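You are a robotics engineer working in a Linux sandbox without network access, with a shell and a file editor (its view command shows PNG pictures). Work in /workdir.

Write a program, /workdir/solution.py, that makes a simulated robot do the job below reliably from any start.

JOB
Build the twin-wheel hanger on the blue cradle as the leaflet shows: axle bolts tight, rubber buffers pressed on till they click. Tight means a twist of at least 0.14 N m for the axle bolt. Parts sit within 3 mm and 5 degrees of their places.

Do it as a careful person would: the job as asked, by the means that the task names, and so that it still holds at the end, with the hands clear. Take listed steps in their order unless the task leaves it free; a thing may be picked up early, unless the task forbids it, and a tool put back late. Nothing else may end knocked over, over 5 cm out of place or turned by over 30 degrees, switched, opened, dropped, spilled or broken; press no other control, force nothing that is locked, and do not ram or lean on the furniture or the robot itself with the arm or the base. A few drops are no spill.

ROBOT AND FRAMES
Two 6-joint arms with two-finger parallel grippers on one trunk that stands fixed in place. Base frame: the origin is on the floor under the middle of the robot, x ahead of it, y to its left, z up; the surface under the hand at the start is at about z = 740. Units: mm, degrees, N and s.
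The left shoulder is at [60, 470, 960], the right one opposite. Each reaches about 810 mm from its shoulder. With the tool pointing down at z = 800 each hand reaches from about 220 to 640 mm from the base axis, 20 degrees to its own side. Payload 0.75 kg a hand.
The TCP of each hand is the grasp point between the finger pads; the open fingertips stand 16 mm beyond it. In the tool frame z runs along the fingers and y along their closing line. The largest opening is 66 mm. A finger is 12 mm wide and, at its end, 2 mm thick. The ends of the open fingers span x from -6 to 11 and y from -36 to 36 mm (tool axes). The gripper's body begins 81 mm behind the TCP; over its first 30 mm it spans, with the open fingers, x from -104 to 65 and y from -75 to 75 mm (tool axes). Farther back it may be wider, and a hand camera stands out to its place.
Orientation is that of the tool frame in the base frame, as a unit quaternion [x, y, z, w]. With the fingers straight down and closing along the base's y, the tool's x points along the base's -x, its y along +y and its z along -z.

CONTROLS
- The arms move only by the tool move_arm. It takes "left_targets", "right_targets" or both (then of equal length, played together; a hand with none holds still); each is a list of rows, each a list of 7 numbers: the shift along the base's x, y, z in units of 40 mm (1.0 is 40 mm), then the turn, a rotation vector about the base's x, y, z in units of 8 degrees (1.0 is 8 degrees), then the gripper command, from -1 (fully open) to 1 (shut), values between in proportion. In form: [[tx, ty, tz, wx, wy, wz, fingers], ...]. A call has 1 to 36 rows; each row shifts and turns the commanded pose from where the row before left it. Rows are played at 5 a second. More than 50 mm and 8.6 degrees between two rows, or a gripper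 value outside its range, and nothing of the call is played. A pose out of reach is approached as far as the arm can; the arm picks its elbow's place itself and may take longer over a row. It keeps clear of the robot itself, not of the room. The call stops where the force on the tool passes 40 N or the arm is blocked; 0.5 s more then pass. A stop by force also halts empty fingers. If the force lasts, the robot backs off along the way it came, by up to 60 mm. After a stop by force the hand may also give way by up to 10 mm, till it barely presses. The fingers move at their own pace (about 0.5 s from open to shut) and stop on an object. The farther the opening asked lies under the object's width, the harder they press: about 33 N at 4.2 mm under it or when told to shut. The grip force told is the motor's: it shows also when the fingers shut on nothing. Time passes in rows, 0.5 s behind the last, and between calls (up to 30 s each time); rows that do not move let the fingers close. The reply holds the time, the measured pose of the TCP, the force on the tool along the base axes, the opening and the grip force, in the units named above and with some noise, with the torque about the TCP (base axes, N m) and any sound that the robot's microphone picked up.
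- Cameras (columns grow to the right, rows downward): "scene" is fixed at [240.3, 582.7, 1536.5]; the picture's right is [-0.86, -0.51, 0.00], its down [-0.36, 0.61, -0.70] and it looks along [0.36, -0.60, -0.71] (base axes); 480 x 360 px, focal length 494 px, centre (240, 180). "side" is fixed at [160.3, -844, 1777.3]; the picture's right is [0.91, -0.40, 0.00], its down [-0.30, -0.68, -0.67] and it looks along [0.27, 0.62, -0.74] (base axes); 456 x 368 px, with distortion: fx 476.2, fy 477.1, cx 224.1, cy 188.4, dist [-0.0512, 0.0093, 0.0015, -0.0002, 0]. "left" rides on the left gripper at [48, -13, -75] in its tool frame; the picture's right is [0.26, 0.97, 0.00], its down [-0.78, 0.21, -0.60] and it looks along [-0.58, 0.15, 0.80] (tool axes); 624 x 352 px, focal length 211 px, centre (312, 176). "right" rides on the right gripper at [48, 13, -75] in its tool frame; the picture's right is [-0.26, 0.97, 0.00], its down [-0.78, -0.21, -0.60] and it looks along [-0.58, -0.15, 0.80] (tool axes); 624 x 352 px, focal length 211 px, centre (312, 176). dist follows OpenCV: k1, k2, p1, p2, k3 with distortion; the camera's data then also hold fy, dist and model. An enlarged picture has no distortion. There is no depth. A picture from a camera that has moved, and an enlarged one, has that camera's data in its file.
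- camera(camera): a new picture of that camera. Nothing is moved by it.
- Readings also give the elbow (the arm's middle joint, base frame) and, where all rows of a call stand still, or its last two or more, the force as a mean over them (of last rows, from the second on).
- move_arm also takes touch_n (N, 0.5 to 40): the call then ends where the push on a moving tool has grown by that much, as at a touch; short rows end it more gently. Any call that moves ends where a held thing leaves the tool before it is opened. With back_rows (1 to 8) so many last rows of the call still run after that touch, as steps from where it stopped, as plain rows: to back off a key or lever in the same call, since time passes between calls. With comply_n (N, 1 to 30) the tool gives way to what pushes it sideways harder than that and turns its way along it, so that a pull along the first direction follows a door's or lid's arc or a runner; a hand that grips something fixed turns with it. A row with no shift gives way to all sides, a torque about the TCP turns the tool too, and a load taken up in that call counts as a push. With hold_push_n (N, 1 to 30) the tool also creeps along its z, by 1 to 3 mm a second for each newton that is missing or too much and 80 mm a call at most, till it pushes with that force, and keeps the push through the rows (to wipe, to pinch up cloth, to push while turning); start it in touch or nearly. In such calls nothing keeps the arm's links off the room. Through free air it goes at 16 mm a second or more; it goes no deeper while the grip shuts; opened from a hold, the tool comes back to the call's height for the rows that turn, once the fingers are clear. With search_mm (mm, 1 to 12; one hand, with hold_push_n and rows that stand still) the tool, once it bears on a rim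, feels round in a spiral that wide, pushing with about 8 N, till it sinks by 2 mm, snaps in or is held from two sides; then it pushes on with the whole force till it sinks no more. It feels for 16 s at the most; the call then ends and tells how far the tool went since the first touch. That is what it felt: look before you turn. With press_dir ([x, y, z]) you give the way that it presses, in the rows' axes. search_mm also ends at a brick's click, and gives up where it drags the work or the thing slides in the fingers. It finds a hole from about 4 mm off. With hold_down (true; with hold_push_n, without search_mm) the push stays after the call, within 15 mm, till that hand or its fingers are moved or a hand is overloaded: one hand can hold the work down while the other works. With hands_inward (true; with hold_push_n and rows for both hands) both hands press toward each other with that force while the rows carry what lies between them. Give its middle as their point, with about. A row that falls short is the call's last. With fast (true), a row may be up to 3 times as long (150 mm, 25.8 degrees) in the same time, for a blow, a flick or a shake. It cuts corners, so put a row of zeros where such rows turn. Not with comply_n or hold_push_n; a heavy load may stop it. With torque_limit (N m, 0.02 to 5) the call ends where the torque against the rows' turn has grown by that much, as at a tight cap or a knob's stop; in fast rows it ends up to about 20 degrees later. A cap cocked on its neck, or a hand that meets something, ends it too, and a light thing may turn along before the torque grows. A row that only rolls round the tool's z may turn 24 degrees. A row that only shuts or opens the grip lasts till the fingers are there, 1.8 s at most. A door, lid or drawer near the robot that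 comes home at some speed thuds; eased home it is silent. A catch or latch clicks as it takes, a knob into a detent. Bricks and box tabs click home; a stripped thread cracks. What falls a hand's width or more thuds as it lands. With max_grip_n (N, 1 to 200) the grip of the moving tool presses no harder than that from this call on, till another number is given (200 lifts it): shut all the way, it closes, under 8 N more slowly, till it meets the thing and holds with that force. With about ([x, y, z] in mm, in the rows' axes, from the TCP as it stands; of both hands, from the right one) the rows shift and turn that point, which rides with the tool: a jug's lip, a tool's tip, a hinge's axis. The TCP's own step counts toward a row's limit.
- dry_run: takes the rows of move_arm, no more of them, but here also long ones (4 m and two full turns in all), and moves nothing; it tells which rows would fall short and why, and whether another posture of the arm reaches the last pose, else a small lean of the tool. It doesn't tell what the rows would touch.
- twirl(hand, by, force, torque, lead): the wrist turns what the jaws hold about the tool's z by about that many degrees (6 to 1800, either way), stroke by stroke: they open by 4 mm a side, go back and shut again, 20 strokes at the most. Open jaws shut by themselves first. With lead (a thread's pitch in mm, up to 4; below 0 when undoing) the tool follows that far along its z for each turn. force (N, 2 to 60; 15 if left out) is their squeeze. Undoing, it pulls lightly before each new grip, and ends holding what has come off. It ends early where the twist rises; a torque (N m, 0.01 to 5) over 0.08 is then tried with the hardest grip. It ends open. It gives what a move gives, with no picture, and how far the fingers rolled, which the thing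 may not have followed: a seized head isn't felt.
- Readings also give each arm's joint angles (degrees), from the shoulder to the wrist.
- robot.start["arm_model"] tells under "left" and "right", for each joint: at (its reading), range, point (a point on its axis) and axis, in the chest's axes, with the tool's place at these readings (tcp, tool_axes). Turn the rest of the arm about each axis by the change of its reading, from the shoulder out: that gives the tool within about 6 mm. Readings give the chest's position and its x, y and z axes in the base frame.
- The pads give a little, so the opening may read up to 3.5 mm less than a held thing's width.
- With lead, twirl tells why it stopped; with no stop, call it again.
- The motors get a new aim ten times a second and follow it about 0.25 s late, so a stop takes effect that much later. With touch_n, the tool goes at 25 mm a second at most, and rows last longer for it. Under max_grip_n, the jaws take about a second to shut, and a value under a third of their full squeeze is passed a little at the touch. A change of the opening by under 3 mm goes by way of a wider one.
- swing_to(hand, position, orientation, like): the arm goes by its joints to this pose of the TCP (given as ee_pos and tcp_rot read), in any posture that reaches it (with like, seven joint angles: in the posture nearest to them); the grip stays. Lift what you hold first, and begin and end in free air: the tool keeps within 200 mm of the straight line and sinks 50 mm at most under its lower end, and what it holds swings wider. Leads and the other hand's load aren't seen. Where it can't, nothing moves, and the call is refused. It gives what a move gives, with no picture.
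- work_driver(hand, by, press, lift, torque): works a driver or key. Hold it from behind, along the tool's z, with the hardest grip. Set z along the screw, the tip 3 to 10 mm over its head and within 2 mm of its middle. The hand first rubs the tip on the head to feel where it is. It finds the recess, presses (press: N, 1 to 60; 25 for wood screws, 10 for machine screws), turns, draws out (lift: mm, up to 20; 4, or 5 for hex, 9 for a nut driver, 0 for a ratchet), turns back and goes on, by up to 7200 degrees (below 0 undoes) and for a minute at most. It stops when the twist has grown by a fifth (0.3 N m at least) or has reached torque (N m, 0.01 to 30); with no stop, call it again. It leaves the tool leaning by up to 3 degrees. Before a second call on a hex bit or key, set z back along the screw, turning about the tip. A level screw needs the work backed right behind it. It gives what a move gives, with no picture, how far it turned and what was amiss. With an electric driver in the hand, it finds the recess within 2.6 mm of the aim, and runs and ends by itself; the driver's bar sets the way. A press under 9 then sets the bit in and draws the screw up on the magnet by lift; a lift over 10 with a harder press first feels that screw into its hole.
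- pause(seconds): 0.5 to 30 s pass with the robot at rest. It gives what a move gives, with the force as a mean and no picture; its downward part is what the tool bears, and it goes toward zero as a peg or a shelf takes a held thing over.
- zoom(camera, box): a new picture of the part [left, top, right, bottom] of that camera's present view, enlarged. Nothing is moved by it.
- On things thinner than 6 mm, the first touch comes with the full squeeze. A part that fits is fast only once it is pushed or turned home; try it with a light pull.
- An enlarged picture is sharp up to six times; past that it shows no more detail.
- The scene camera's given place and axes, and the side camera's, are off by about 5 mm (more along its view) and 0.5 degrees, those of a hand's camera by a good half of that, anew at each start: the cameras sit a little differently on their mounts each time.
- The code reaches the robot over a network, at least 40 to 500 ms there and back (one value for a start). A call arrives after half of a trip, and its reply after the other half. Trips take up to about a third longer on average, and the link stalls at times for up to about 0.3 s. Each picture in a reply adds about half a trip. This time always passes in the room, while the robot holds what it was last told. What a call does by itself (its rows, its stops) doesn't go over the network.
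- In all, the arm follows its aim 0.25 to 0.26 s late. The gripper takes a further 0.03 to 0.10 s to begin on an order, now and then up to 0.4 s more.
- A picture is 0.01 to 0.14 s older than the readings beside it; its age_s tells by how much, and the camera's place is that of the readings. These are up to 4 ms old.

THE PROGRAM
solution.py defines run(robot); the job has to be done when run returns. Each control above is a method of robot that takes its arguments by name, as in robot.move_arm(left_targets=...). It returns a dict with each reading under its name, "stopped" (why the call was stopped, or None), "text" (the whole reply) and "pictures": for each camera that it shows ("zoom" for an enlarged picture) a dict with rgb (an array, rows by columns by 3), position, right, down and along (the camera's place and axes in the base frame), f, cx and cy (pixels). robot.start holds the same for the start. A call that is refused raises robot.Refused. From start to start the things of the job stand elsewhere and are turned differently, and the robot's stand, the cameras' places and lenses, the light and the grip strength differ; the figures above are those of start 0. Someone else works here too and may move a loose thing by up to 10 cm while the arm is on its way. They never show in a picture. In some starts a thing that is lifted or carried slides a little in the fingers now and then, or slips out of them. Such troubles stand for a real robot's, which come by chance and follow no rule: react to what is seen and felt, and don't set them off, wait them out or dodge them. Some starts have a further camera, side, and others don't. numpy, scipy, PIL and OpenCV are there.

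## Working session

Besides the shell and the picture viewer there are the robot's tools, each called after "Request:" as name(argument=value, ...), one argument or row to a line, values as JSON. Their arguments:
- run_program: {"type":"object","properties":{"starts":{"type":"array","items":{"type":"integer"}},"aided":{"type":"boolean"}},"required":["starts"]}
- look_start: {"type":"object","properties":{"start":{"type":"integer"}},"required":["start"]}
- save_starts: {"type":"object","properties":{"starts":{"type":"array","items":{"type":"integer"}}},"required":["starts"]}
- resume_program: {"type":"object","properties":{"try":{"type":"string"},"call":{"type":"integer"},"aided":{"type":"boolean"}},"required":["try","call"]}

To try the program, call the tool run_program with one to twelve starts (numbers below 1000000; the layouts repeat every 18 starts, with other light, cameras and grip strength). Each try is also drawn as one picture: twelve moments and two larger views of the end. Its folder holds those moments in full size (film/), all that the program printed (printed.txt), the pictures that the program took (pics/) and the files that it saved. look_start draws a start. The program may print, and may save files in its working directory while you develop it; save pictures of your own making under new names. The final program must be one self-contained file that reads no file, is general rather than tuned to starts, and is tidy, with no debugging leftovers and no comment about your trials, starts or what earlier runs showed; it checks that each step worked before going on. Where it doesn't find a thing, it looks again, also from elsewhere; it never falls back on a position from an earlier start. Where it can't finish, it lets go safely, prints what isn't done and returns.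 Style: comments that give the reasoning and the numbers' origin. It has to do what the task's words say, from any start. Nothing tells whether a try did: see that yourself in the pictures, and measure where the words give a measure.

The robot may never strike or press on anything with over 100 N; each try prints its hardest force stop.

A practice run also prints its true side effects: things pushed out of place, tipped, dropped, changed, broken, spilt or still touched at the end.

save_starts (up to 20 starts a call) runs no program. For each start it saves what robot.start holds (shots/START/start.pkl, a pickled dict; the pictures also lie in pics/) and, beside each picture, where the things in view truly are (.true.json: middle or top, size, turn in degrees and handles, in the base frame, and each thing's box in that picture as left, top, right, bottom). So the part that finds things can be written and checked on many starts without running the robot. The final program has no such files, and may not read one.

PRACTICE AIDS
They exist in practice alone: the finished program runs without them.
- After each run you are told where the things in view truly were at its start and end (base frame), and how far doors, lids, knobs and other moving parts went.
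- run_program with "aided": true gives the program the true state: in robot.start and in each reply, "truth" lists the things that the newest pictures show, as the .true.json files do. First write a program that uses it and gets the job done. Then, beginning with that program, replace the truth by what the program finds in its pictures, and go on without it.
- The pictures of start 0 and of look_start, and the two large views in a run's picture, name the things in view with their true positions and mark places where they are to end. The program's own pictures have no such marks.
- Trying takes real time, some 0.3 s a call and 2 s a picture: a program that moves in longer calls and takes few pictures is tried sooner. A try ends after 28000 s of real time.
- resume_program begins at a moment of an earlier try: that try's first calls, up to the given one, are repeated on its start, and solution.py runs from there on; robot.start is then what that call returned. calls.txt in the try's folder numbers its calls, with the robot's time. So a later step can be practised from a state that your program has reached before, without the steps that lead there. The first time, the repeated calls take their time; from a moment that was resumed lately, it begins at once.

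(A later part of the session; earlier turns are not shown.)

```bash
cd /workdir && cat src/j_job.py
```

```text
# ----------------------------------------------------------------------------------------------
# The job, in the leaflet's order
# ----------------------------------------------------------------------------------------------

class Job(Hands):
    def __init__(self, robot):
        super().__init__(robot)
        self.refused, self.upset = robot.Refused, False
        self.obstacles = []     # where the fingertips met something that was not seen
        self.steps = {'find the cradle': self.begin, 'put the frame on its pins': self.place_frame}
        for actions in ([('slide in the {} wheel', self.place_wheel)], [('put in the {} bush', self.place_bush)],
                        [('lay on the {} washer', self.place_washer)],
                        [('put in the {} bolt', self.place_bolt), ('tighten the {} bolt', self.tighten)],
                        [('press on the {} buffer', self.place_buffer)]):
            for name, side in SIDES.items():
                self.steps.update({words.format(name): partial(action, side) for words, action in actions})

    def choose(self, name, side):
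        """The part that is in a hand already, or else the one nearest to its seat."""
        for arm in self.arms:
            if arm.part and arm.part.name == name:
                return arm.part
            if arm.part:
                self.put_away(arm)
        self.search(name)
        parts = [part for part in self.loose if part.name == name]
        if not parts:
            raise Trouble(f'no {name} is to be found')
        return min(parts, key=lambda part: norm(part.p - self.seat(name, side)[:3, 3]))

    def inspect(self, arm, thing, seat):
        """Rises and looks at a thing that was let go at its seat; gives how far it is off (mm)."""
        self.rise(arm)
        thing.T = seat()
        self.locate(arm, thing, seat)
        note(thing.name, 'off', thing.p - seat()[:3, 3])
        return thing.p - seat()[:3, 3]

    @contextmanager
    def relying_on(self, part, arm):
        """If a grip fails for the second time at what is done within, this part may have been pushed from its place."""
        try:
            yield
        except Trouble:
            if arm.troubles:
                self.unseat(part)
            raise

    def place_frame(self):
        """The frame is lifted onto the cradle by its tail. That grip has neither the reach nor the room to set
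        it on the pins, so it is wheeled there by a fork."""
        frame, seat = self.frame, self.cradle.T @ FRAME_SEAT
        for _ in range(10):
            self.search('frame')
            if frame.T is None:
                raise Trouble('the frame is not to be found')
            at_pins = app(frame.T @ inv(FRAME_SEAT), PIVOT) - app(self.cradle.T, PIVOT)
            note('frame', frame.p - seat[:3, 3], rotvec(frame.T[:3, :3]), at_pins)
            if frame.held:
                self.put_away(next(arm for arm in self.arms if arm.part))
            elif norm(at_pins[:2]) < 2 and max(frame.p[2] - seat[2, 3], at_pins[2]) < 2.5 and norm(rotvec(frame.T[:3, :3])) < 3:
                frame.T = level(frame.T, seat[2, 3])
                self.built.append(frame)
                return
            elif self.on_cradle(frame.T):
                self.wheel_frame(seat, True)
            else:
                if not self.plan_lift(frame.T, 2):
                    self.look_over_frame()
                if not (self.plan_lift(frame.T, 2) and self.lift_frame()):
                    self.wheel_frame(self.place_to_lift_from(), False)
        raise Trouble('the frame does not get onto its pins')

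    def on_cradle(self, T):
        return (abs(app(inv(self.cradle.T) @ T, [*FRAME_WEIGHT_AT, 0])[:2]) < [90, 122]).all()

    def look_at_frame(self, arm):
        view = self.locate(arm, self.frame)
        if not self.on_cradle(self.frame.T):
            self.measure_rest(view)

    def look_over_frame(self):
        ways = self.room(self.frame).reaches(self.arms, self.frame, self.frame.T)
        if not ways:
            raise Trouble('the frame is out of reach')
        arm, key = min(ways, key=lambda key: ways[key][0])
        self.use(arm)
        self.travel(arm, raised(ways[arm, key][1], 70), FULLY_OPEN)
        self.look_at_frame(arm)

    def plan_lift(self, T, gap):
        """The easiest arm and grip to take the frame from a pose to the cradle, with this gap round the fingers."""
        room, options = self.room(self.frame), []
        for grip in map(tail_grip, (15, 20, 25, 30)):
            sweep = [app(T @ pose([-back, 0, 0]) @ grip, hand_points(opening)[0]) for back, opening in ((6, 46), (0, 46), (0, 38))]
            if room.gap(np.vstack(sweep), self.frame) > gap and all(norm(app(T @ grip, TIP) - spot) > 10 for spot in self.obstacles):
                options += [(strain(arm, T @ grip) + room.crowding(T @ grip, 46, self.frame) + strain(arm, stage @ grip), arm, grip)
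                            for arm in self.arms for stage in self.stages(self.frame)]
        best = min(options, key=lambda option: option[0], default=[np.inf])
        return best[1:] if best[0] < 20 else None

    def place_to_lift_from(self):
        """The nearest pose on the wooden rest that leaves room for the fingers under the tail."""
        steps = np.r_[np.arange(-36, 37, 6), np.arange(48, 200, 16), -np.arange(48, 200, 16)]
        moves = product(steps, steps, (0, 15, -15, 30, -30), (6.5, 4))
        for x, y, turn, gap in sorted(moves, key=lambda move: norm(move[:2]) + 2 * abs(move[2]) - 8 * move[3]):
            T = level(self.frame.T, BENCH) @ pose([x, y, 0]) @ about([-30, 0, 0], rz(turn))
            if abs(self.floor(app(T, self.frame.underside), self.frame).max() - BENCH - REST_TOP) < 1:      # on the rest and on nothing else
                T = self.frame_at_rest(T)
                if self.plan_lift(T, gap):
                    note('shift', x, y, turn, gap)
                    return T
        raise Trouble('there is no way to get the fingers under the frame')

    def lift_frame(self):
        """Tells if the frame is lifted; a look from close by may show that there is no room for the fingers."""
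        frame, over = self.frame, None
        for _ in range(3):
            plan = self.plan_lift(frame.T, 2) or self.plan_lift(frame.T, 0.5)
            if not plan:
                return False
            arm, grip = plan
            behind = frame.T @ pose([-5, 0, 0]) @ grip
            if over is not None and arm is over[0] and (abs(pose_error(behind, over[1])) < 11).all():
                break
            over = arm, behind
            self.use(arm)
            self.travel(arm, raised(behind, HOVER + 15), FULLY_OPEN)
            self.look_at_frame(arm)
        note('lift', arm.side[0], round(angle(grip[:3, 2], -UP)))
        if self.descend(arm, behind, 46, 14) > 2:
            self.obstacles.append(app(frame.T @ grip, TIP))
            raise Trouble('the fingers do not get down beside the tail of the frame')
        # The fingers push the frame ahead of them, before and after they have centred it, to be sure of the touch.
        for ahead in (2.5, 4.5):
            arm.set_fingers(41)
            for _ in range(3):
                arm.nudge(frame.T @ pose([ahead, 0, 0]) @ grip, TIP)
            arm.set_fingers(0, max_grip_n=HARDEST)
        frame.T, start = arm.T @ inv(grip), arm.T
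        if not 33 < arm.width < 38:
            raise Trouble('the grip on the frame failed')
        self.take_hold(arm, frame, inv(grip))
        try:
            self.rise(arm, 14)
            self.measure_hold(arm, (frame.middle, frame.radius))
            note('hold', pose_error(inv(arm.in_hand), grip, TIP))
            if norm(rotvec((arm.in_hand @ grip)[:3, :3])) > 5:
                raise Trouble('the frame tips in the fingers')
        except Trouble:
            arm.in_hand = inv(grip)
            arm.follow(arm.line(start), 4, push=0)
            self.let_go(arm)
            arm.follow(arm.line(behind), 4, push=0)
            raise
        return True

    def wheel_frame(self, goal, onto_pins):
        """Moves the frame like a barrow: a fork is lifted, and the far end of the crossbar slides along, so that
        the grip bears no twist. On the cradle the tail is lifted 7 mm over the pins. On the bench it goes higher,
        or it would drag the rest along."""
        frame, room = self.frame, self.room(self.frame)
        floor, high = (BENCH + CRADLE_TOP, 17) if self.on_cradle(goal) else (BENCH, 36)

        def tilted(T, side, height=high):
            return level(T, floor) @ about([0, -118 * side, 0], rx(side * height / 118 / RAD))

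        def ways(T):
            drag = {side: max(-self.rest.gap(app(tilted(T, side), frame.underside)), 0) if self.rest.T is not None else 0 for side in (1, -1)}
            return {(arm, key): [(cost + strain(arm, tilted(T, key[1][0]) @ inv(T) @ tool)) / 2 + drag[key[1][0]]]
                    for (arm, key), (cost, tool, *_) in room.reaches(self.arms, frame, T).items()}

        here = ways(frame.T)
        cost, arm, key = best_carry(here, ways(goal))
        if cost > 25:       # half the turn, for now
            goal, onto_pins = self.frame_at_rest(goal @ pose(R=rz(heading((inv(goal) @ frame.T)[:, 0]) / 2))), False
            cost, arm, key = best_carry(here, ways(goal))
        if cost == np.inf:
            raise Trouble('the frame is out of reach')
        note('wheel', arm.side[0], key, round(cost, 1))
        self.pick(arm, key, frame)
        tool = lambda T, height=high: tilted(T, key[1][0], height) @ inv(arm.in_hand)
        try:
            arm.load *= 0.7
            up = tool(frame.T)
            arm.follow([*arm.line(up), *arm.line(tool(goal), up)], 8, push=0)
            if onto_pins:
                for height in (16, 13):
                    self.measure_hold(arm, (frame.middle, frame.radius))
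                    arm.settle(tool(goal, height), self.lead_point(arm), 0.7, 5)
                arm.lower(tool(goal, 0), self.lead_point(arm), 1.5, 10, PIN_TOP - 4, 25, partial(tool, goal))
                note('left', round(frame.p[2] - goal[2, 3], 1))
                arm.relax()
            else:
                arm.follow(arm.line(goal @ inv(arm.in_hand)), 5, push=arm.load)
        finally:
            self.let_go(arm)
        self.rise(arm)
        frame.T = goal
        self.look_at_frame(arm)

    def place_wheel(self, side):
        """The wheel is set on the wooden pad, which is as high as the frame's plate, and slid into the fork."""
        wheel, seat = self.choose('wheel', side), lambda: self.seat('wheel', side)
        in_fork = not wheel.held and norm(wheel.p - seat()[:3, 3]) < SLIDE - 5
        arm = self.fetch(wheel, seat(), not in_fork)
        if not in_fork:
            goal = self.bring(arm, lambda: seat() @ pose([-SLIDE, 0, 0]), planned=seat())
            arm.lower(raised(goal, -3), self.lead_point(arm), 1.5, 7)
        centred = lambda: pose([*(seat()[:2, 3] - wheel.p[:2]), 0]) @ arm.T
        try:
            arm.follow(arm.line(centred()), 6, push=1.5)
            self.measure_hold(arm, (wheel.middle, 40))
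            arm.settle(centred(), self.lead_point(arm), 0.4, 6)
        finally:        # lifted from under the fork, it would take the frame along
            self.let_go(arm)
        if norm(self.inspect(arm, wheel, seat)[:2]) > 1.5:      # the chamfer of its bore takes up 2.6 mm
            raise Trouble('the wheel is not under the hole of its fork')
        self.accept(wheel)

    def place_bush(self, side):
        """The bush falls the last 3.5 mm, as the fingertips reach under its flange."""
        if not self.seated('wheel', side):
            self.place_wheel(side)
        bush, seat = self.choose('bush', side), lambda: self.seat('bush', side)
        if bush.held or norm(bush.p - seat()[:3, 3]) > 3:
            entry = FORK_TOP - PLATE - 3.5
            arm = self.fetch(bush, raised(seat(), 3.5))
            goal = self.bring(arm, lambda: raised(seat(), 3.5), entry, watched=True)
            self.insert(arm, entry, (goal, 5.5))
            with self.relying_on(self.seated('wheel', side), arm):      # its tip pushes the wheel into line
                left = arm.lower(goal, self.lead_point(arm), 1.5, 9, entry - 10)
                note('bush left', round(left, 1))
                if left > entry - 10:
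                    raise Trouble('the bush does not go into the wheel')
            self.let_go(arm)
            if norm(self.inspect(arm, bush, seat)) > 3:
                raise Trouble('the bush is not home')
        bush.T = level(bush.T, seat()[2, 3])
        self.accept(bush)

    def place_washer(self, side):
        """A washer is as wide as the flange under it: if it lands askew, fingers that close on both bring them into line."""
        washer, bush = self.choose('washer', side), self.seated('bush', side)
        seat = lambda: pose([*app(bush.T, 27 * UP)[:2], self.seat('washer', side)[2, 3]])
        tips_at = lambda height: raised(goal, seat()[2, 3] + height - self.fingertip_height(arm, goal))
        off = washer.p - seat()[:3, 3]
        if washer.held or norm(off) > 8:
            arm = self.fetch(washer, seat())
            goal = self.bring(arm, seat, 2.0)
            arm.lower(tips_at(0.5), self.lead_point(arm), 1.0, 6)
            arm.settle(tips_at(0.5), self.lead_point(arm), 0.6, 3)
        else:       # the fingers have to close along the line on which it is off
            poses = [(10 * (1 - (T[:2, 1] @ unit(off[:2])) ** 2), T) for key, _, poses in grips(washer, seat()) if key[1] == 'top' for _, T in poses]
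            (_, goal, opening), arm = min(((self.room().easiest(arm, poses, 26, washer), arm) for arm in self.arms), key=lambda way: way[0][0])
            if goal is None:
                raise Trouble('the washer is out of reach')
            self.use(arm)
            self.travel(arm, raised(goal, HOVER), FULLY_OPEN)
            self.locate(arm, washer)
            self.descend(arm, tips_at(-2.5), opening)
            arm.settle(tips_at(-2.5), TIP, 1.0)
            arm.set_fingers(washer.width - 0.5)      # they just touch; a squeeze would shoot the washer out like a pip
        self.let_go(arm)
        if norm(self.inspect(arm, washer, seat)[:2]) > 1.8:      # so much the bush's chamfer takes up
            raise Trouble('the washer is not in line with its bush')
        self.accept(washer)

    def place_bolt(self, side):
        """The tip is aimed at the washer's hole, and from there on at the thread."""
        loose = lambda: raised(self.seat('bolt', side), THREAD)
        if 'bolt' in self.missing() and self.lost_at is not None and norm((self.lost_at - loose()[:3, 3])[:2]) < 15:
            bolt = Part('bolt')     # it may have fallen into its hole
            bolt.T = loose()
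            if self.find_standing(self.go_to_bolt(bolt)[0], bolt, side) is not None:
                return self.built.append(bolt)
        if not self.seated('washer', side):
            for bolt in [part for part in self.loose if part.name == 'bolt' and norm(part.p - loose()[:3, 3]) < 5]:
                stage = min(filter(bolt.at_rest, self.stages(bolt)), key=lambda T: self.plan(bolt, T, [])[0])
                self.set_down(self.fetch(bolt, stage, False), stage)      # it stands in the washer's way
            self.place_washer(side)
        bolt, washer = self.choose('bolt', side), self.seated('washer', side)
        planned = raised(loose(), 14)       # from here it may fall the rest of the way
        arm = self.fetch(bolt, planned)
        entry = SEATS['washer'] + washer.height - SEATS['bolt'] - THREAD
        goal = self.bring(arm, lambda: pose([*washer.p[:2], loose()[2, 3]]), entry, planned, watched=True, beside=washer)
        on_axle = self.tool_for(arm, loose(), goal)
        with self.relying_on(washer, arm):
            self.insert(arm, entry, (goal, 3.5), (on_axle, 9))
        arm.lower(raised(on_axle, max(washer.p[2] + 4 - self.fingertip_height(arm, on_axle), 1)), self.lead_point(arm), 2.0, 8, patience=5)
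        note('bolt in', bolt.p - loose()[:3, 3])
        self.let_go(arm)
        self.rise(arm)
        bolt.T = loose()
        if self.find_standing(arm, bolt, side) is None:
            self.forget(bolt)
            raise Trouble('the bolt is not seen standing in its bush')
        if not has_colour(self.sight(arm, (washer.middle, 20)), washer, self.known):
            self.unseat(washer)
            self.forget(washer)
            raise Trouble('there is no washer under the bolt')
        self.accept(bolt)

    def find_standing(self, arm, bolt, side):
        """Measures a bolt that stands in its bush; gives its height over its seat, or None if it is not there.
        The second look is from a little higher, where it glints differently."""
        was = bolt.T
        for again in (False, True):
            if again:
                self.step_back(arm)
            view = self.sight(arm, (app(self.seat('bolt', side), (bolt.grip + 2) * UP), 22))
            seat, start, options = self.seat('bolt', side), view.T, []
            for height, yaw in product((0.5, THREAD), (0, 20, 40)):
                bolt.T, view.T = raised(seat, height) @ pose(R=rz(yaw)), start
                tilt = 0.6 + height / 6
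                freedom = Freedom(bolt, [0.8, 0.8, 1.5, tilt, tilt, 7], pose(app(self.frame.T, [0, side * AXLE_Y, FORK_TOP])))
                options.append((fit(view, [bolt], [freedom, Freedom(view, view.doubt)], self.known)[bolt][0] - height / 300, bolt.T))
            share, bolt.T = max(options, key=lambda option: option[0])
            note('stands', round(share, 2), bolt.p - seat[:3, 3])
            if share > 0.45:
                return bolt.p[2] - seat[2, 3]
        bolt.T = was

    def go_to_bolt(self, bolt):
        """Takes a hand over a bolt that stands; gives the arm, the lean and the first azimuth with which a stroke
        of 60 degrees round it is easiest."""
        room, options = self.room(), []
        for arm, lean, first in product(self.arms, range(10, 55, 5), range(-90, 150, 10)):
            poses = [head_grip(bolt, lean, first - turn) for turn in (0, 30, 60)]
            cost = sum(strain(arm, T) for T in poses)
            if cost < np.inf:
                options.append((cost + sum(room.crowding(T, 34, bolt) for T in poses), arm, lean, first))
        cost, arm, lean, first = min(options, key=lambda option: option[0], default=[np.inf] * 4)
        if cost == np.inf:
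            raise Trouble('the bolt is out of reach')
        note('turn', arm.side[0], lean, first, round(cost, 1))
        self.use(arm)
        self.travel(arm, raised(head_grip(bolt, lean, first - 30), HOVER), FULLY_OPEN)
        return arm, lean, first

    def tighten(self, side):
        """The leaning hand swings round the bolt in strokes of 60 degrees, from one pair of flats to the next.

        Once the bolt is tight, the head's corners prise the fingers apart. Against the hardest grip that takes
        about 0.3 N m, twice what is asked, and the thread bears it."""
        bolt = self.seated('bolt', side)
        arm, lean, first = self.go_to_bolt(bolt)
        height = self.find_standing(arm, bolt, side)
        if height is None:
            raise Trouble('the head of the bolt is not to be made out')
        tool = lambda azimuth: raised(head_grip(bolt, lean, azimuth), -min(height, THREAD + 1))      # as for the seated head
        arc = lambda start, end: [arm.joints(tool(azimuth)) for azimuth in np.linspace(start, end, 13)[1:]]
        start = first - (first - heading(bolt.T[:, 0]) - 30) % 60       # here the fingers face two flats
        arm.follow(arm.line(raised(tool(start), HOVER)))
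        self.descend(arm, tool(start), 34)
        arm.set_fingers(0, max_grip_n=HARDEST)
        flats, twists = 18.6, [0.0, 0.0]        # the flats are 19 mm apart, and the pads give
        for stroke in range(28):
            # Near its seat the bolt is felt in short steps, so that the fingers never ride over the corners.
            near, azimuth = min(height, THREAD) - stroke * PITCH / 6 < 1.3, start
            while azimuth > first - 60:
                step = 60 if not near else 15 if twists[-1] < np.median(twists) + 0.07 and arm.width < flats + 0.3 else 6
                arm.follow(arc(azimuth, max(azimuth - step, first - 60)), 40, 0, bool(azimuth == start), push=2)
                if not 15 < arm.width < 23:
                    raise Trouble('the fingers have lost the head of the bolt')
                idle, azimuth, flats = np.median(twists), azimuth - step, min(flats, arm.width)
                twists.append(arm.twist)
                if min(twists[-2:]) > idle + 0.2 or (arm.width > flats + 0.9 and arm.twist > idle + 0.004 * arm.squeeze):
                    note('tight', stroke, arm.width, idle, twists[-5:], arm.squeeze)
                    self.let_go(arm, 6)
                    self.rise(arm)
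                    height = self.find_standing(arm, bolt, side)
                    if height is None or height > THREAD / 2 + 0.3:
                        raise Trouble('the bolt is stiff, but its head is not seen on the washer')
                    return
            arm.follow(arc(first - 60, first), 40, 34, True)
            start = first
        raise Trouble('the bolt does not get tight')

    def askew(self):
        """Tells if the frame's play on its pins takes one of its ends near the 3 mm that are allowed."""
        ends = [[0, STUD_Y, 0], [0, -STUD_Y, 0]]
        return norm(app(self.frame.T, ends) - app(self.cradle.T @ FRAME_SEAT, ends), axis=1).max() > 2.2

    def place_buffer(self, side):
        """Only the click tells that a buffer is home: without it, it stands just 1 mm higher. It takes some 7 N."""
        buffer, seat = self.choose('buffer', side), lambda: self.seat('buffer', side)
        entry, clicked = STUD_TOP - PLATE, lambda: any(arm.clicked for arm in self.arms)
        on_stud, last = not buffer.held and norm(buffer.p - seat()[:3, 3]) < entry, self.seated('buffer', -side)
        if not on_stud:
            for arm in self.arms:
                arm.clicked = False
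        if not clicked() or (last and self.askew()):
            upright = on_stud and angle(buffer.T[:3, 2], UP) < 8      # one that sits cocked is lifted off first
            arm = self.fetch(buffer, seat(), not on_stud)
            if not upright:
                goal = self.bring(arm, seat, entry, watched=True)
                if arm.lower(raised(goal, entry - 5), self.lead_point(arm), 1.0, 10, 2, 35) > 2.5:
                    raise Trouble('the buffer does not go onto its stud')
            try:
                arm.set_fingers(0, max_grip_n=25)
                for push in (4, 6, 9, 12, 16, 20):
                    down = np.clip(buffer.p[2] - seat()[2, 3], 0, 3.5) + 0.5
                    arm.follow(arm.line(raised(arm.T, -down)), 2, push=push)
                    if clicked():
                        break
                note('buffer', arm.clicked, push, buffer.p - seat()[:3, 3])
                arm.relax()
                # The bolts have turned the frame to the end of its play; the buffer is a handle to set it straight.
                home = app(self.cradle.T @ FRAME_SEAT, [0, side * STUD_Y, 0])
                arm.settle(pose([*(home - buffer.p)[:2], 0]) @ arm.T, self.lead_point(arm), 0.6, 6)
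                straighten = about(app(self.cradle.T, PIVOT), rz(-heading(self.frame.T[:, 0])))
                for thing in self.built:
                    thing.T = straighten @ thing.T
            finally:        # pulled up, it would take the frame along
                self.let_go(arm)
            if norm(self.inspect(arm, buffer, seat)) > 3 or not clicked():
                raise Trouble('the buffer has not clicked home')
            note('yaw', heading(self.frame.T[:, 0]))
            if last and self.askew():
                raise Trouble('the frame stands askew on its pins')
        self.accept(buffer)

    def clear_up(self):
        for arm in self.arms:
            if arm.part:
                self.put_away(arm)
            self.park(arm)

    def attempt(self, words, action):
        """Does a step, with up to 15 tries; tells if it is done."""
        for _ in range(15):
            try:
                if self.upset:
                    self.recover()
                self.upset = False
                action()
                mark(self, words)
                return True
            except (Trouble, self.refused, ValueError, IndexError) as trouble:      # the last two: a fit with nothing to go by
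                print(f'{words}: {trouble}')
                self.upset = True
        return False


def run(robot):
    job = Job(robot)
    left = list(job.steps)
    while left and job.attempt(left[0], job.steps[left[0]]):
        del left[0]
    if not job.attempt('take the hands clear', job.clear_up):
        left.append('take the hands clear')
    print('Not done: ' + '; '.join(left) if left else 'The hanger is built.')
```

```bash
cd /workdir && cat src/h_bench.py && ls runs | tail -14 && cat runs/042*342/printed.txt | head -30; cat runs/042*356/printed.txt | head -30
```

```text
# ----------------------------------------------------------------------------------------------
# The bench: what is known to lie where, going about over it, and searching it
# ----------------------------------------------------------------------------------------------

# Poses from which the hands' cameras together show the whole bench: for each arm three rows (y), and in
# each row three places (x, lean). The middle one of the first row shows the cradle.
LOOKOUT_ROWS, LOOKOUT_PLACES = dict(left=(260, 110, 400), right=(-170, -330, -20)), ((420, 5), (330, -5), (500, 15))
CARRY_HEIGHT = BENCH + 72       # clears a bolt that stands in the hanger, the tallest thing at 63 mm
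FOUND = 0.6                     # the share of a thing's outline that has to lie on edges


def spread_round(tilt):
    """Yaws that spread axes of this tilt about 30 degrees apart."""
    return np.linspace(0, 360, max(round(12 * np.sin(tilt * RAD) ** 0.7), 1), endpoint=False)


class Bench:
    def __init__(self, robot):
        self.arms = [Arm(robot, side) for side in SIDES]
        self.cradle, self.frame, self.rest, self.board = make_cradle(), make_frame(), make_rest(), make_board()
        self.loose, self.built = [], []      # the parts that were found, and what is already on the cradle
        self.failed = []                     # the tool poses of grips that went wrong
        self.mistaken = []                   # the places where a closer look did not find what was expected
        self.lost_at, self.wood = None, 0

    @property
    def known(self):
        return [b for b in dict.fromkeys([self.cradle, self.frame, self.rest, self.board, *self.built, *self.loose]) if b.T is not None]

    def seat(self, name, side):
        return self.frame.T @ pose([0, side * (STUD_Y if name == 'buffer' else AXLE_Y), SEATS[name]])

    def seated(self, name, side):
        return next((part for part in self.built if part.name == name and (part.p - self.frame.p)[1] * side > 0), None)

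    def accept(self, part):
        self.loose.remove(part)
        self.built.append(part)

    def unseat(self, part):
        self.built.remove(part)
        self.loose.append(part)

    def room(self, thing=None, at=None):
        """The room for handling a thing. To a pose under a fork, a wheel comes sideways."""
        behind = [app(thing.T, thing.corners)[:, 0].max() + 12] if thing else []
        room = Room(self.known, max([(self.cradle.p[0] if self.cradle.T is not None else 550) + 95, *behind]), self.failed)
        if at is not None and thing.name == 'wheel' and any(norm((at - self.seat('wheel', side))[:3, 3]) < 5 for side in SIDES.values()):
            room.sweep = np.outer(np.linspace(0, -SLIDE, 7), self.frame.T[:3, 0])
        return room

    # ---- going about ----

    def park_pose(self, arm):
        return pose([320, 470 * SIDES[arm.side], 1000], tool_axes(0, 0))

    def park(self, arm):
        if norm(arm.T[:3, 3] - self.park_pose(arm)[:3, 3]) > 40:
            self.travel(arm, self.park_pose(arm))

    def use(self, arm):
        for other in self.arms:
            if other is not arm:
                self.park(other)

    def travel(self, arm, goal, opening=None):
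        """Straight up, across by the joints and straight down. Where the way across would dip, or swing toward
        the leaflet or the robot's trunk, it is taken higher, or nearer to the shoulder or farther from it."""
        points = np.vstack([*hand_points(FULLY_OPEN), *([app(arm.in_hand, arm.part.corners)] if arm.part else [])])
        reach = max(app(T, points)[:, 0].max() - (app(T, points)[:, 2].min() - BENCH) / 2 for T in (arm.T, goal))
        room, ways = Room([], max(self.room().leaflet, reach)), []
        for higher, nearer in sorted(product((0, 40, 90), (0, 25, 50, -20)), key=lambda way: way[0] + 2 * abs(way[1])):
            up, over = (raised(T, max(CARRY_HEIGHT + higher - app(T, points)[:, 2].min(), 0)) for T in (arm.T, goal))
            a, b = (np.clip(arm.joints(T), LOWEST, HIGHEST) for T in (up, over))
            fold = nearer * np.array([0, -0.8, 1, 0, 0, 0])
            across = [a + (b - a) * s + fold * np.sin(np.pi * s) for s in np.linspace(0, 1, 21)]
            X = np.vstack([app(arm.local @ arm.model(q), points) for q in across])
            ways.append((min(X[:, 2].min() - CARRY_HEIGHT + 8, room.gap(X), trunk_gap(arm, X) - 15), up, across, over))
            if ways[-1][0] > 0:
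                break
        _, up, across, over = max(ways, key=lambda way: way[0])
        arm.follow(np.clip([*arm.line(up), *across, *arm.line(goal, over)], LOWEST - 3, HIGHEST + 1), 30 if arm.part else 45, opening)

    # ---- looking about ----

    def orient(self, arm, view):
        """Corrects the arm's idea of where it is by the cradle in this view; tells if that could be done."""
        start = view.T = arm.model(view.q) @ arm.mount
        freedom = Freedom(view, arm.camera_doubt(view.q))
        share, count = fit(view, [self.cradle], [freedom], self.known)[self.cradle]
        if share < FOUND or count < 40:
            view.T, freedom.doubt = start, arm.camera_doubt(view.q)
        arm.believe(view, freedom.doubt)
        return view.T is not start

    def lookouts(self, arms, near=None):
        """Takes the arms to one lookout after another, the nearest to a place first, and gives their views."""
        places = [(arm, x, LOOKOUT_ROWS[arm.side][row], lean) for row in range(3) for arm in arms for x, lean in LOOKOUT_PLACES]
        if near is not None:
            places.sort(key=lambda place: np.hypot(place[1] + 70 + 4 * place[3] - near[0], (place[2] - near[1]) / 2))
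        for arm, x, y, lean in places:
            self.use(arm)
            self.travel(arm, pose([x, y, 1000], tool_axes(-15 * SIDES[arm.side], lean)), FULLY_OPEN)
            yield arm, arm.look()

    def begin(self):
        """Parks the arms, and has each find its camera's mount, the bench's grey and the cradle."""
        for arm in self.arms:
            arm.swing(arm.joints(self.park_pose(arm)))
        for arm in self.arms:
            arm.shift[:2] = self.arms[0].shift[:2]      # the error of the cradle's first guess is the same for both
            for _, view in self.lookouts([arm]):
                if arm.grey is None:
                    arm.find_mount(view)
                    t, seen = bench_map(view, BENCH)
                    arm.grey = view.grey = np.median(t[seen], axis=0)
                if self.cradle.T is None:
                    best = matches(view, self.cradle, BENCH + CRADLE_TOP, [0], [])[:1]
                    self.cradle.T = pose([*best[0][1][:2], BENCH]) if best else None
                if self.cradle.T is not None and self.orient(arm, view):
                    self.scan(arm, view)
                    break
                if arm is self.arms[0]:
                    self.cradle.T = None
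            else:
                raise Trouble('the cradle is not to be found')

    def missing(self):
        names = [thing.name for thing in (self.frame, self.board) if thing.T is None]
        return names + [name for name in PART_NAMES if sum(part.name == name for part in self.loose + self.built) < 2]

    def search(self, name):
        """Looks round till all things of this name are found, first where the last one was lost."""
        if name in self.missing():
            for arm, view in self.lookouts(self.arms if name == 'frame' else self.arms[::-1], self.lost_at):
                self.orient(arm, view)
                self.scan(arm, view)
                if name not in self.missing():
                    break
            else:
                self.mistaken = []
                return
        self.lost_at = None

    def forget(self, thing):
        """A thing is gone from its place. If it stood on the board, that may have been moved with all on it."""
        on_board = lambda part: self.board.T is not None and self.board.gap(part.p[None]) < 3
        gone = [thing, self.board, *filter(on_board, self.loose)] if on_board(thing) else [thing]
        self.loose, self.lost_at = [part for part in self.loose if part not in gone], thing.middle
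        for other in gone:
            other.T = None

    def guesses(self, arm, view, name):
        """Places in a view where a thing may be, each with a yaw; those near where it was lost come first."""
        if name == 'frame':
            found = matches(view, self.frame, BENCH + 18, range(0, 360, 10), [])[:1]
        elif name == 'board':
            found = matches(view, self.board, BENCH + 20, range(-90, 90, 10), self.known)[:1]
        elif name == 'bolt':
            found = specks(view, self.known)[:8]
        else:
            alike = [part for part in self.built[1:] + self.loose if part.name == name or name in ('wheel', 'washer')]
            found = matches(view, Part(name), BENCH + 16, [0], alike)[:4]
        colourless = self.lost_at is not None and name in ('washer', 'bolt')
        if self.lost_at is not None:
            found = apart(found + (strays(view, self.known) if colourless else []), 12)
            found = sorted(found, key=lambda guess: norm(guess[1] - self.lost_at))[:8]
        yield from ((place, yaw) for score, place, yaw in found if score > 0.48 or name == 'bolt' or self.lost_at is not None)
        if colourless:      # what leans on the things round about shows by its outline alone
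            places = [np.array([*self.lost_at[:2] + shift, BENCH + 16]) for shift in product(range(-120, 121, 60), repeat=2)]
            places = [place for place in places if self.beside_things(place, 40) and view.shows(place) and norm(place - view.p) < 450]
            if places:
                found = match_outline(arm.enlarged(view, np.mean(places, axis=0), 140), Part(name), places, 32, self.known)
                yield from ((place, 0) for _, place in apart([(score, app(T, Part(name).centre)) for score, T in found], 20)[:4])

    def scan(self, arm, view, names=('frame', 'board', *PART_NAMES)):
        """Tries the guesses that a view gives for all that is missing."""
        for name in names:
            if name not in self.missing() or (name in ON_BOARD and self.board.T is None):
                continue
            for place, yaw in self.guesses(arm, view, name):
                if name == 'frame':
                    self.identify_frame(arm.enlarged(view, place, 125), place, yaw)
                elif name == 'board':
                    self.identify_board(arm.enlarged(view, place, 125), place, yaw)
                else:
                    self.identify_part(arm.enlarged(view, place, 45), place, name)
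                if name not in self.missing():
                    break

    def identify_frame(self, view, place, yaw):
        """The frame need not lie level."""
        self.rest.T, guess = None, self.frame_at_rest(pose(place, rz(yaw)))
        self.frame.T = raised(guess, max(BENCH + 9 - guess[2, 3], 0))
        share, count = fit(view, [self.frame], [Freedom(self.frame, [6, 6, 5, 4, 4, 4])], self.known)[self.frame]
        if share < FOUND or count < 200:
            self.frame.T = None
            return
        self.wood = 0
        self.measure_rest(view)

    def measure_rest(self, view):
        """Little of the wooden rest shows, so the views are added up. In doubt it is taken to be under the frame."""
        z = BENCH + REST_TOP
        under_frame = bench_map(view, z)[1] & ~open_map(view, z, [self.frame])[1]
        self.wood = 0.7 * self.wood + votes(view, self.rest, z, [b for b in self.known if b is not self.rest]) + 0.05 * under_frame
        distance = norm(GRID[..., :2] - self.frame.middle[:2], axis=-1)
        templates = {yaw: np.maximum(footprint(self.rest, yaw), 0) for yaw in range(0, 360, 4)}
        for _, place, yaw in best_places(np.float32(self.wood * ramp(distance, 260, 80)), templates, z, 0.02)[:1]:
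            self.rest.T = pose([*place[:2], BENCH], rz(yaw))
            fit(view, [self.rest], [Freedom(self.rest, [3, 3, 0, 0, 0, 2.5])], self.known)

    def identify_board(self, view, place, yaw):
        """The board is the same both ways round; the parts on it tell its ends apart."""
        options = []
        for turn in (yaw, yaw + 180):
            board = make_board()
            board.T, parts = pose([*place[:2], BENCH], rz(turn)), [Part(name) for name in ON_BOARD for _ in BOARD_ROWS]
            for part, y in zip(parts, BOARD_ROWS * 3):
                part.T = board.T @ pose([ON_BOARD[part.name][0], y, ON_BOARD[part.name][1]])
            fit(view, [board, *parts], [Freedom([board, *parts], [5, 5, 1, 0, 0, 4])], self.known)
            found = fit(view, [board, *parts], [Freedom(part, [1, 1, 0, 0, 0, 0]) for part in parts], self.known, coarse=False)
            if found[board][0] > FOUND and min(count for _, count in found.values()) > 8:
                options.append((sum(share for share, _ in found.values()), board.T, [part for part in parts if found[part][0] > 0.5]))
        if options:
            _, self.board.T, parts = max(options, key=lambda option: option[0])
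            self.loose += [part for part in parts if all(norm(part.p - other.p) > 10 for other in self.loose)]

    def floor(self, places, without=None):
        """The height of what lies under each place."""
        X = np.reshape(places, (-1, 3))
        eye = X.mean(0) + 1e5 * UP
        rays = unit(X - eye)
        depth = cast([b for b in self.known if not b.held and b is not without], eye, rays)[0]
        return np.maximum(eye[2] + depth * rays[:, 2], BENCH).reshape(np.shape(places)[:-1])

    def frame_at_rest(self, T):
        """How the frame comes to lie at a place: with its centre of weight as low as what is under it allows."""
        T, points = level(T, BENCH), self.frame.underside
        heights = self.floor(app(T, points), self.frame) - BENCH
        z, *slope = linprog([1, *FRAME_WEIGHT_AT], -np.c_[np.ones(len(points)), points[:, :2]], -heights, bounds=(None, None)).x
        return raised(T, z) @ pose(R=turn_onto(UP, [-slope[0], -slope[1], 1]))

    def beside_things(self, place, distance):
        big = [thing for thing in self.known if not isinstance(thing, Part) or thing.name == 'wheel']
        return min(thing.gap(np.array([[*place[:2], BENCH + 10]])) for thing in big) < distance

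    def touching(self, view, part, T):
        """The pose that looks the same from this view, but in which the part has come down on what is under it."""
        sight = app(T, part.centre) - view.p
        shifts = np.outer(BENCH + np.arange(70, 0, -1) - app(T, part.centre)[2], sight / sight[2])
        X = app(T, np.vstack([circle(z * UP, radius, 6)[0] for z, radius in part.rims])) + shifts[:, None]
        under = (X[..., 2] < self.floor(X, part)).mean(1) > 0.06
        return pose(shifts[under.argmax() if under.any() else -1]) @ T

    def likely_poses(self, view, place, part):
        """Poses that put a part where this view shows a place, each with a bonus and how unsure its height and tilt are.

        It may have fallen into its seat. It may rest at one of the first two places on the line of sight that have
        a floor under them. If it fell from a hand, it may lean any way; but without a colour to tell it from the
        drawings on the leaflet, only where there is something to lean on."""
        def seen_at(floor, T):
            z = floor + app(T, part.centre)[2]
            return pose([*(view.p + (place - view.p) * (z - view.p[2]) / (place[2] - view.p[2]))[:2], floor]) @ T

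        if self.built and part.name != 'bolt':
            for seat in (self.seat(part.name, side) for side in SIDES.values() if not self.seated(part.name, side)):
                if norm(seen_at(seat[2, 3], part.resting(0, 0))[:3, 3] - seat[:3, 3]) < 15:
                    yield 0.05, 0.5, seat
        heights, others = BENCH + np.arange(60, -1, -1), [b for b in self.known if b is not part]
        line = np.array([seen_at(z + min(8 - part.height / 2, 0), np.eye(4))[:3, 3] for z in heights])
        floors = heights[np.flatnonzero(np.diff(self.floor(line, part) > heights - 0.5, prepend=False))[:3:2]]
        for floor in floors:
            if part.name != 'bolt':
                yield from ((0, 0.5, seen_at(floor, part.resting(tilt, yaw))) for tilt in part.rests for yaw in spread_round(tilt))
            elif floor == BENCH:      # here it has to match by its shading as well
                for likeness, T in match_bolt(view, app(seen_at(floor, part.resting(80, 0)), part.centre), others):
                    yield likeness - 0.25, 0, T
        if part.fallen:
            found = match_outline(view, part, [app(seen_at(floors[0], part.resting(45, 0)), part.centre)], 18, others)
            for score, _, T in apart([(score, np.r_[app(T, part.centre), 18 * T[:3, 2]], T) for score, T in found], 8)[:4]:
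                T = self.touching(view, part, T)
                if part.name in ('bush', 'buffer') or self.beside_things(app(T, part.centre), part.radius) or part.at_rest(T):
                    yield (score - 0.4 if part.name == 'bolt' else -0.08), 8, T

    def best_pose(self, view, place, part):
        """The likely pose that fits best, with its score. A place where a closer look found nothing counts for less."""
        best = 0, None
        for bonus, unsure, part.T in list(self.likely_poses(view, place, part)):
            if best[0] < 0.93 + bonus:
                aside, spin = (3.5, 12) if unsure else (1.2, 6)
                freedom = Freedom(part, [aside, aside, 1 + unsure / 3, unsure, unsure, spin], pose(part.middle))
                share, count = fit(view, [part], [freedom], self.known)[part]
                score = share + bonus - 0.1 * sum(norm(part.middle - other) < 12 for other in self.mistaken)
                if not unsure:      # its shading has placed it already, and the outline has to agree
                    score -= 0.02 * max(freedom.steps @ freedom.steps - 3, 0)
                if score > best[0] and count > (60 if part.name == 'bolt' else 30) and has_colour(view, part, self.known):
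                    best = score, part.T
        return best

    def identify_part(self, view, place, name):
        part = Part(name)
        part.fallen = self.lost_at is not None
        score, part.T = self.best_pose(view, place, part)
        note('identify', name, place, round(score, 2), *([part.middle, round(angle(part.T[:3, 2], UP))] if score else []))
        others = [other for other in self.loose + self.built[1:] if (other.name == 'wheel') == (name == 'wheel')]
        if score > 0.7 and all(norm(part.middle - other.middle) > 12 for other in others):
            self.loose.append(part)
041_start338
041_start341
042_start342
042_start343
042_start344
042_start345
042_start346
042_start348
042_start349
042_start351
042_start354
042_start356
042_start357
042_start358
lay on the left washer: the washer is held so that it does not reach its place
lay on the left washer: the washer is held so that it does not reach its place
lay on the left washer: the washer is held so that it does not reach its place
lay on the left washer: the washer is held so that it does not reach its place
lay on the left washer: the washer is held so that it does not reach its place
lay on the left washer: the washer is held so that it does not reach its place
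lay on the left washer: the washer is held so that it does not reach its place
lay on the left washer: the washer is held so that it does not reach its place
lay on the left washer: the washer is held so that it does not reach its place
lay on the left washer: the washer is held so that it does not reach its place
lay on the left washer: the washer is held so that it does not reach its place
lay on the left washer: the washer is held so that it does not reach its place
lay on the left washer: the washer is held so that it does not reach its place
lay on the left washer: the washer is held so that it does not reach its place
lay on the left washer: the washer is held so that it does not reach its place
take the hands clear: the washer is held so that it does not reach its place
take the hands clear: the washer is held so that it does not reach its place
take the hands clear: the washer is held so that it does not reach its place
take the hands clear: the washer is held so that it does not reach its place
take the hands clear: the washer is held so that it does not reach its place
take the hands clear: the washer is held so that it does not reach its place
take the hands clear: the washer is held so that it does not reach its place
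take the hands clear: the washer is held so that it does not reach its place
take the hands clear: the washer is held so that it does not reach its place
take the hands clear: the washer is held so that it does not reach its place
take the hands clear: the washer is held so that it does not reach its place
take the hands clear: the washer is held so that it does not reach its place
take the hands clear: the washer is held so that it does not reach its place
take the hands clear: the washer is held so that it does not reach its place
take the hands clear: the washer is held so that it does not reach its place
slide in the right wheel: the right arm was stopped in row 1 (right hand): the held thing left the tool; the commanded pose is now the measured one
press on the left buffer: the left arm was stopped in row 14 (left hand): the force on the tool passed its limit at 43 N (the readings are from after the stop); the commanded pose is now the measured one
press on the left buffer: the buffer is held so that it does not reach its place
press on the left buffer: the buffer is held so that it does not reach its place
press on the left buffer: the buffer is held so that it does not reach its place
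press on the left buffer: the buffer is held so that it does not reach its place
press on the left buffer: the buffer is held so that it does not reach its place
press on the left buffer: the buffer is held so that it does not reach its place
press on the left buffer: the buffer is held so that it does not reach its place
press on the left buffer: the buffer is held so that it does not reach its place
press on the left buffer: the buffer is held so that it does not reach its place
press on the left buffer: the buffer is held so that it does not reach its place
press on the left buffer: the buffer is held so that it does not reach its place
press on the left buffer: the buffer is held so that it does not reach its place
press on the left buffer: the buffer is held so that it does not reach its place
press on the left buffer: the buffer is held so that it does not reach its place
take the hands clear: the buffer is held so that it does not reach its place
take the hands clear: the buffer is held so that it does not reach its place
take the hands clear: the buffer is held so that it does not reach its place
take the hands clear: the buffer is held so that it does not reach its place
take the hands clear: the buffer is held so that it does not reach its place
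take the hands clear: the buffer is held so that it does not reach its place
take the hands clear: the buffer is held so that it does not reach its place
take the hands clear: the buffer is held so that it does not reach its place
take the hands clear: the buffer is held so that it does not reach its place
take the hands clear: the buffer is held so that it does not reach its place
take the hands clear: the buffer is held so that it does not reach its place
take the hands clear: the buffer is held so that it does not reach its place
take the hands clear: the buffer is held so that it does not reach its place
take the hands clear: the buffer is held so that it does not reach its place
```

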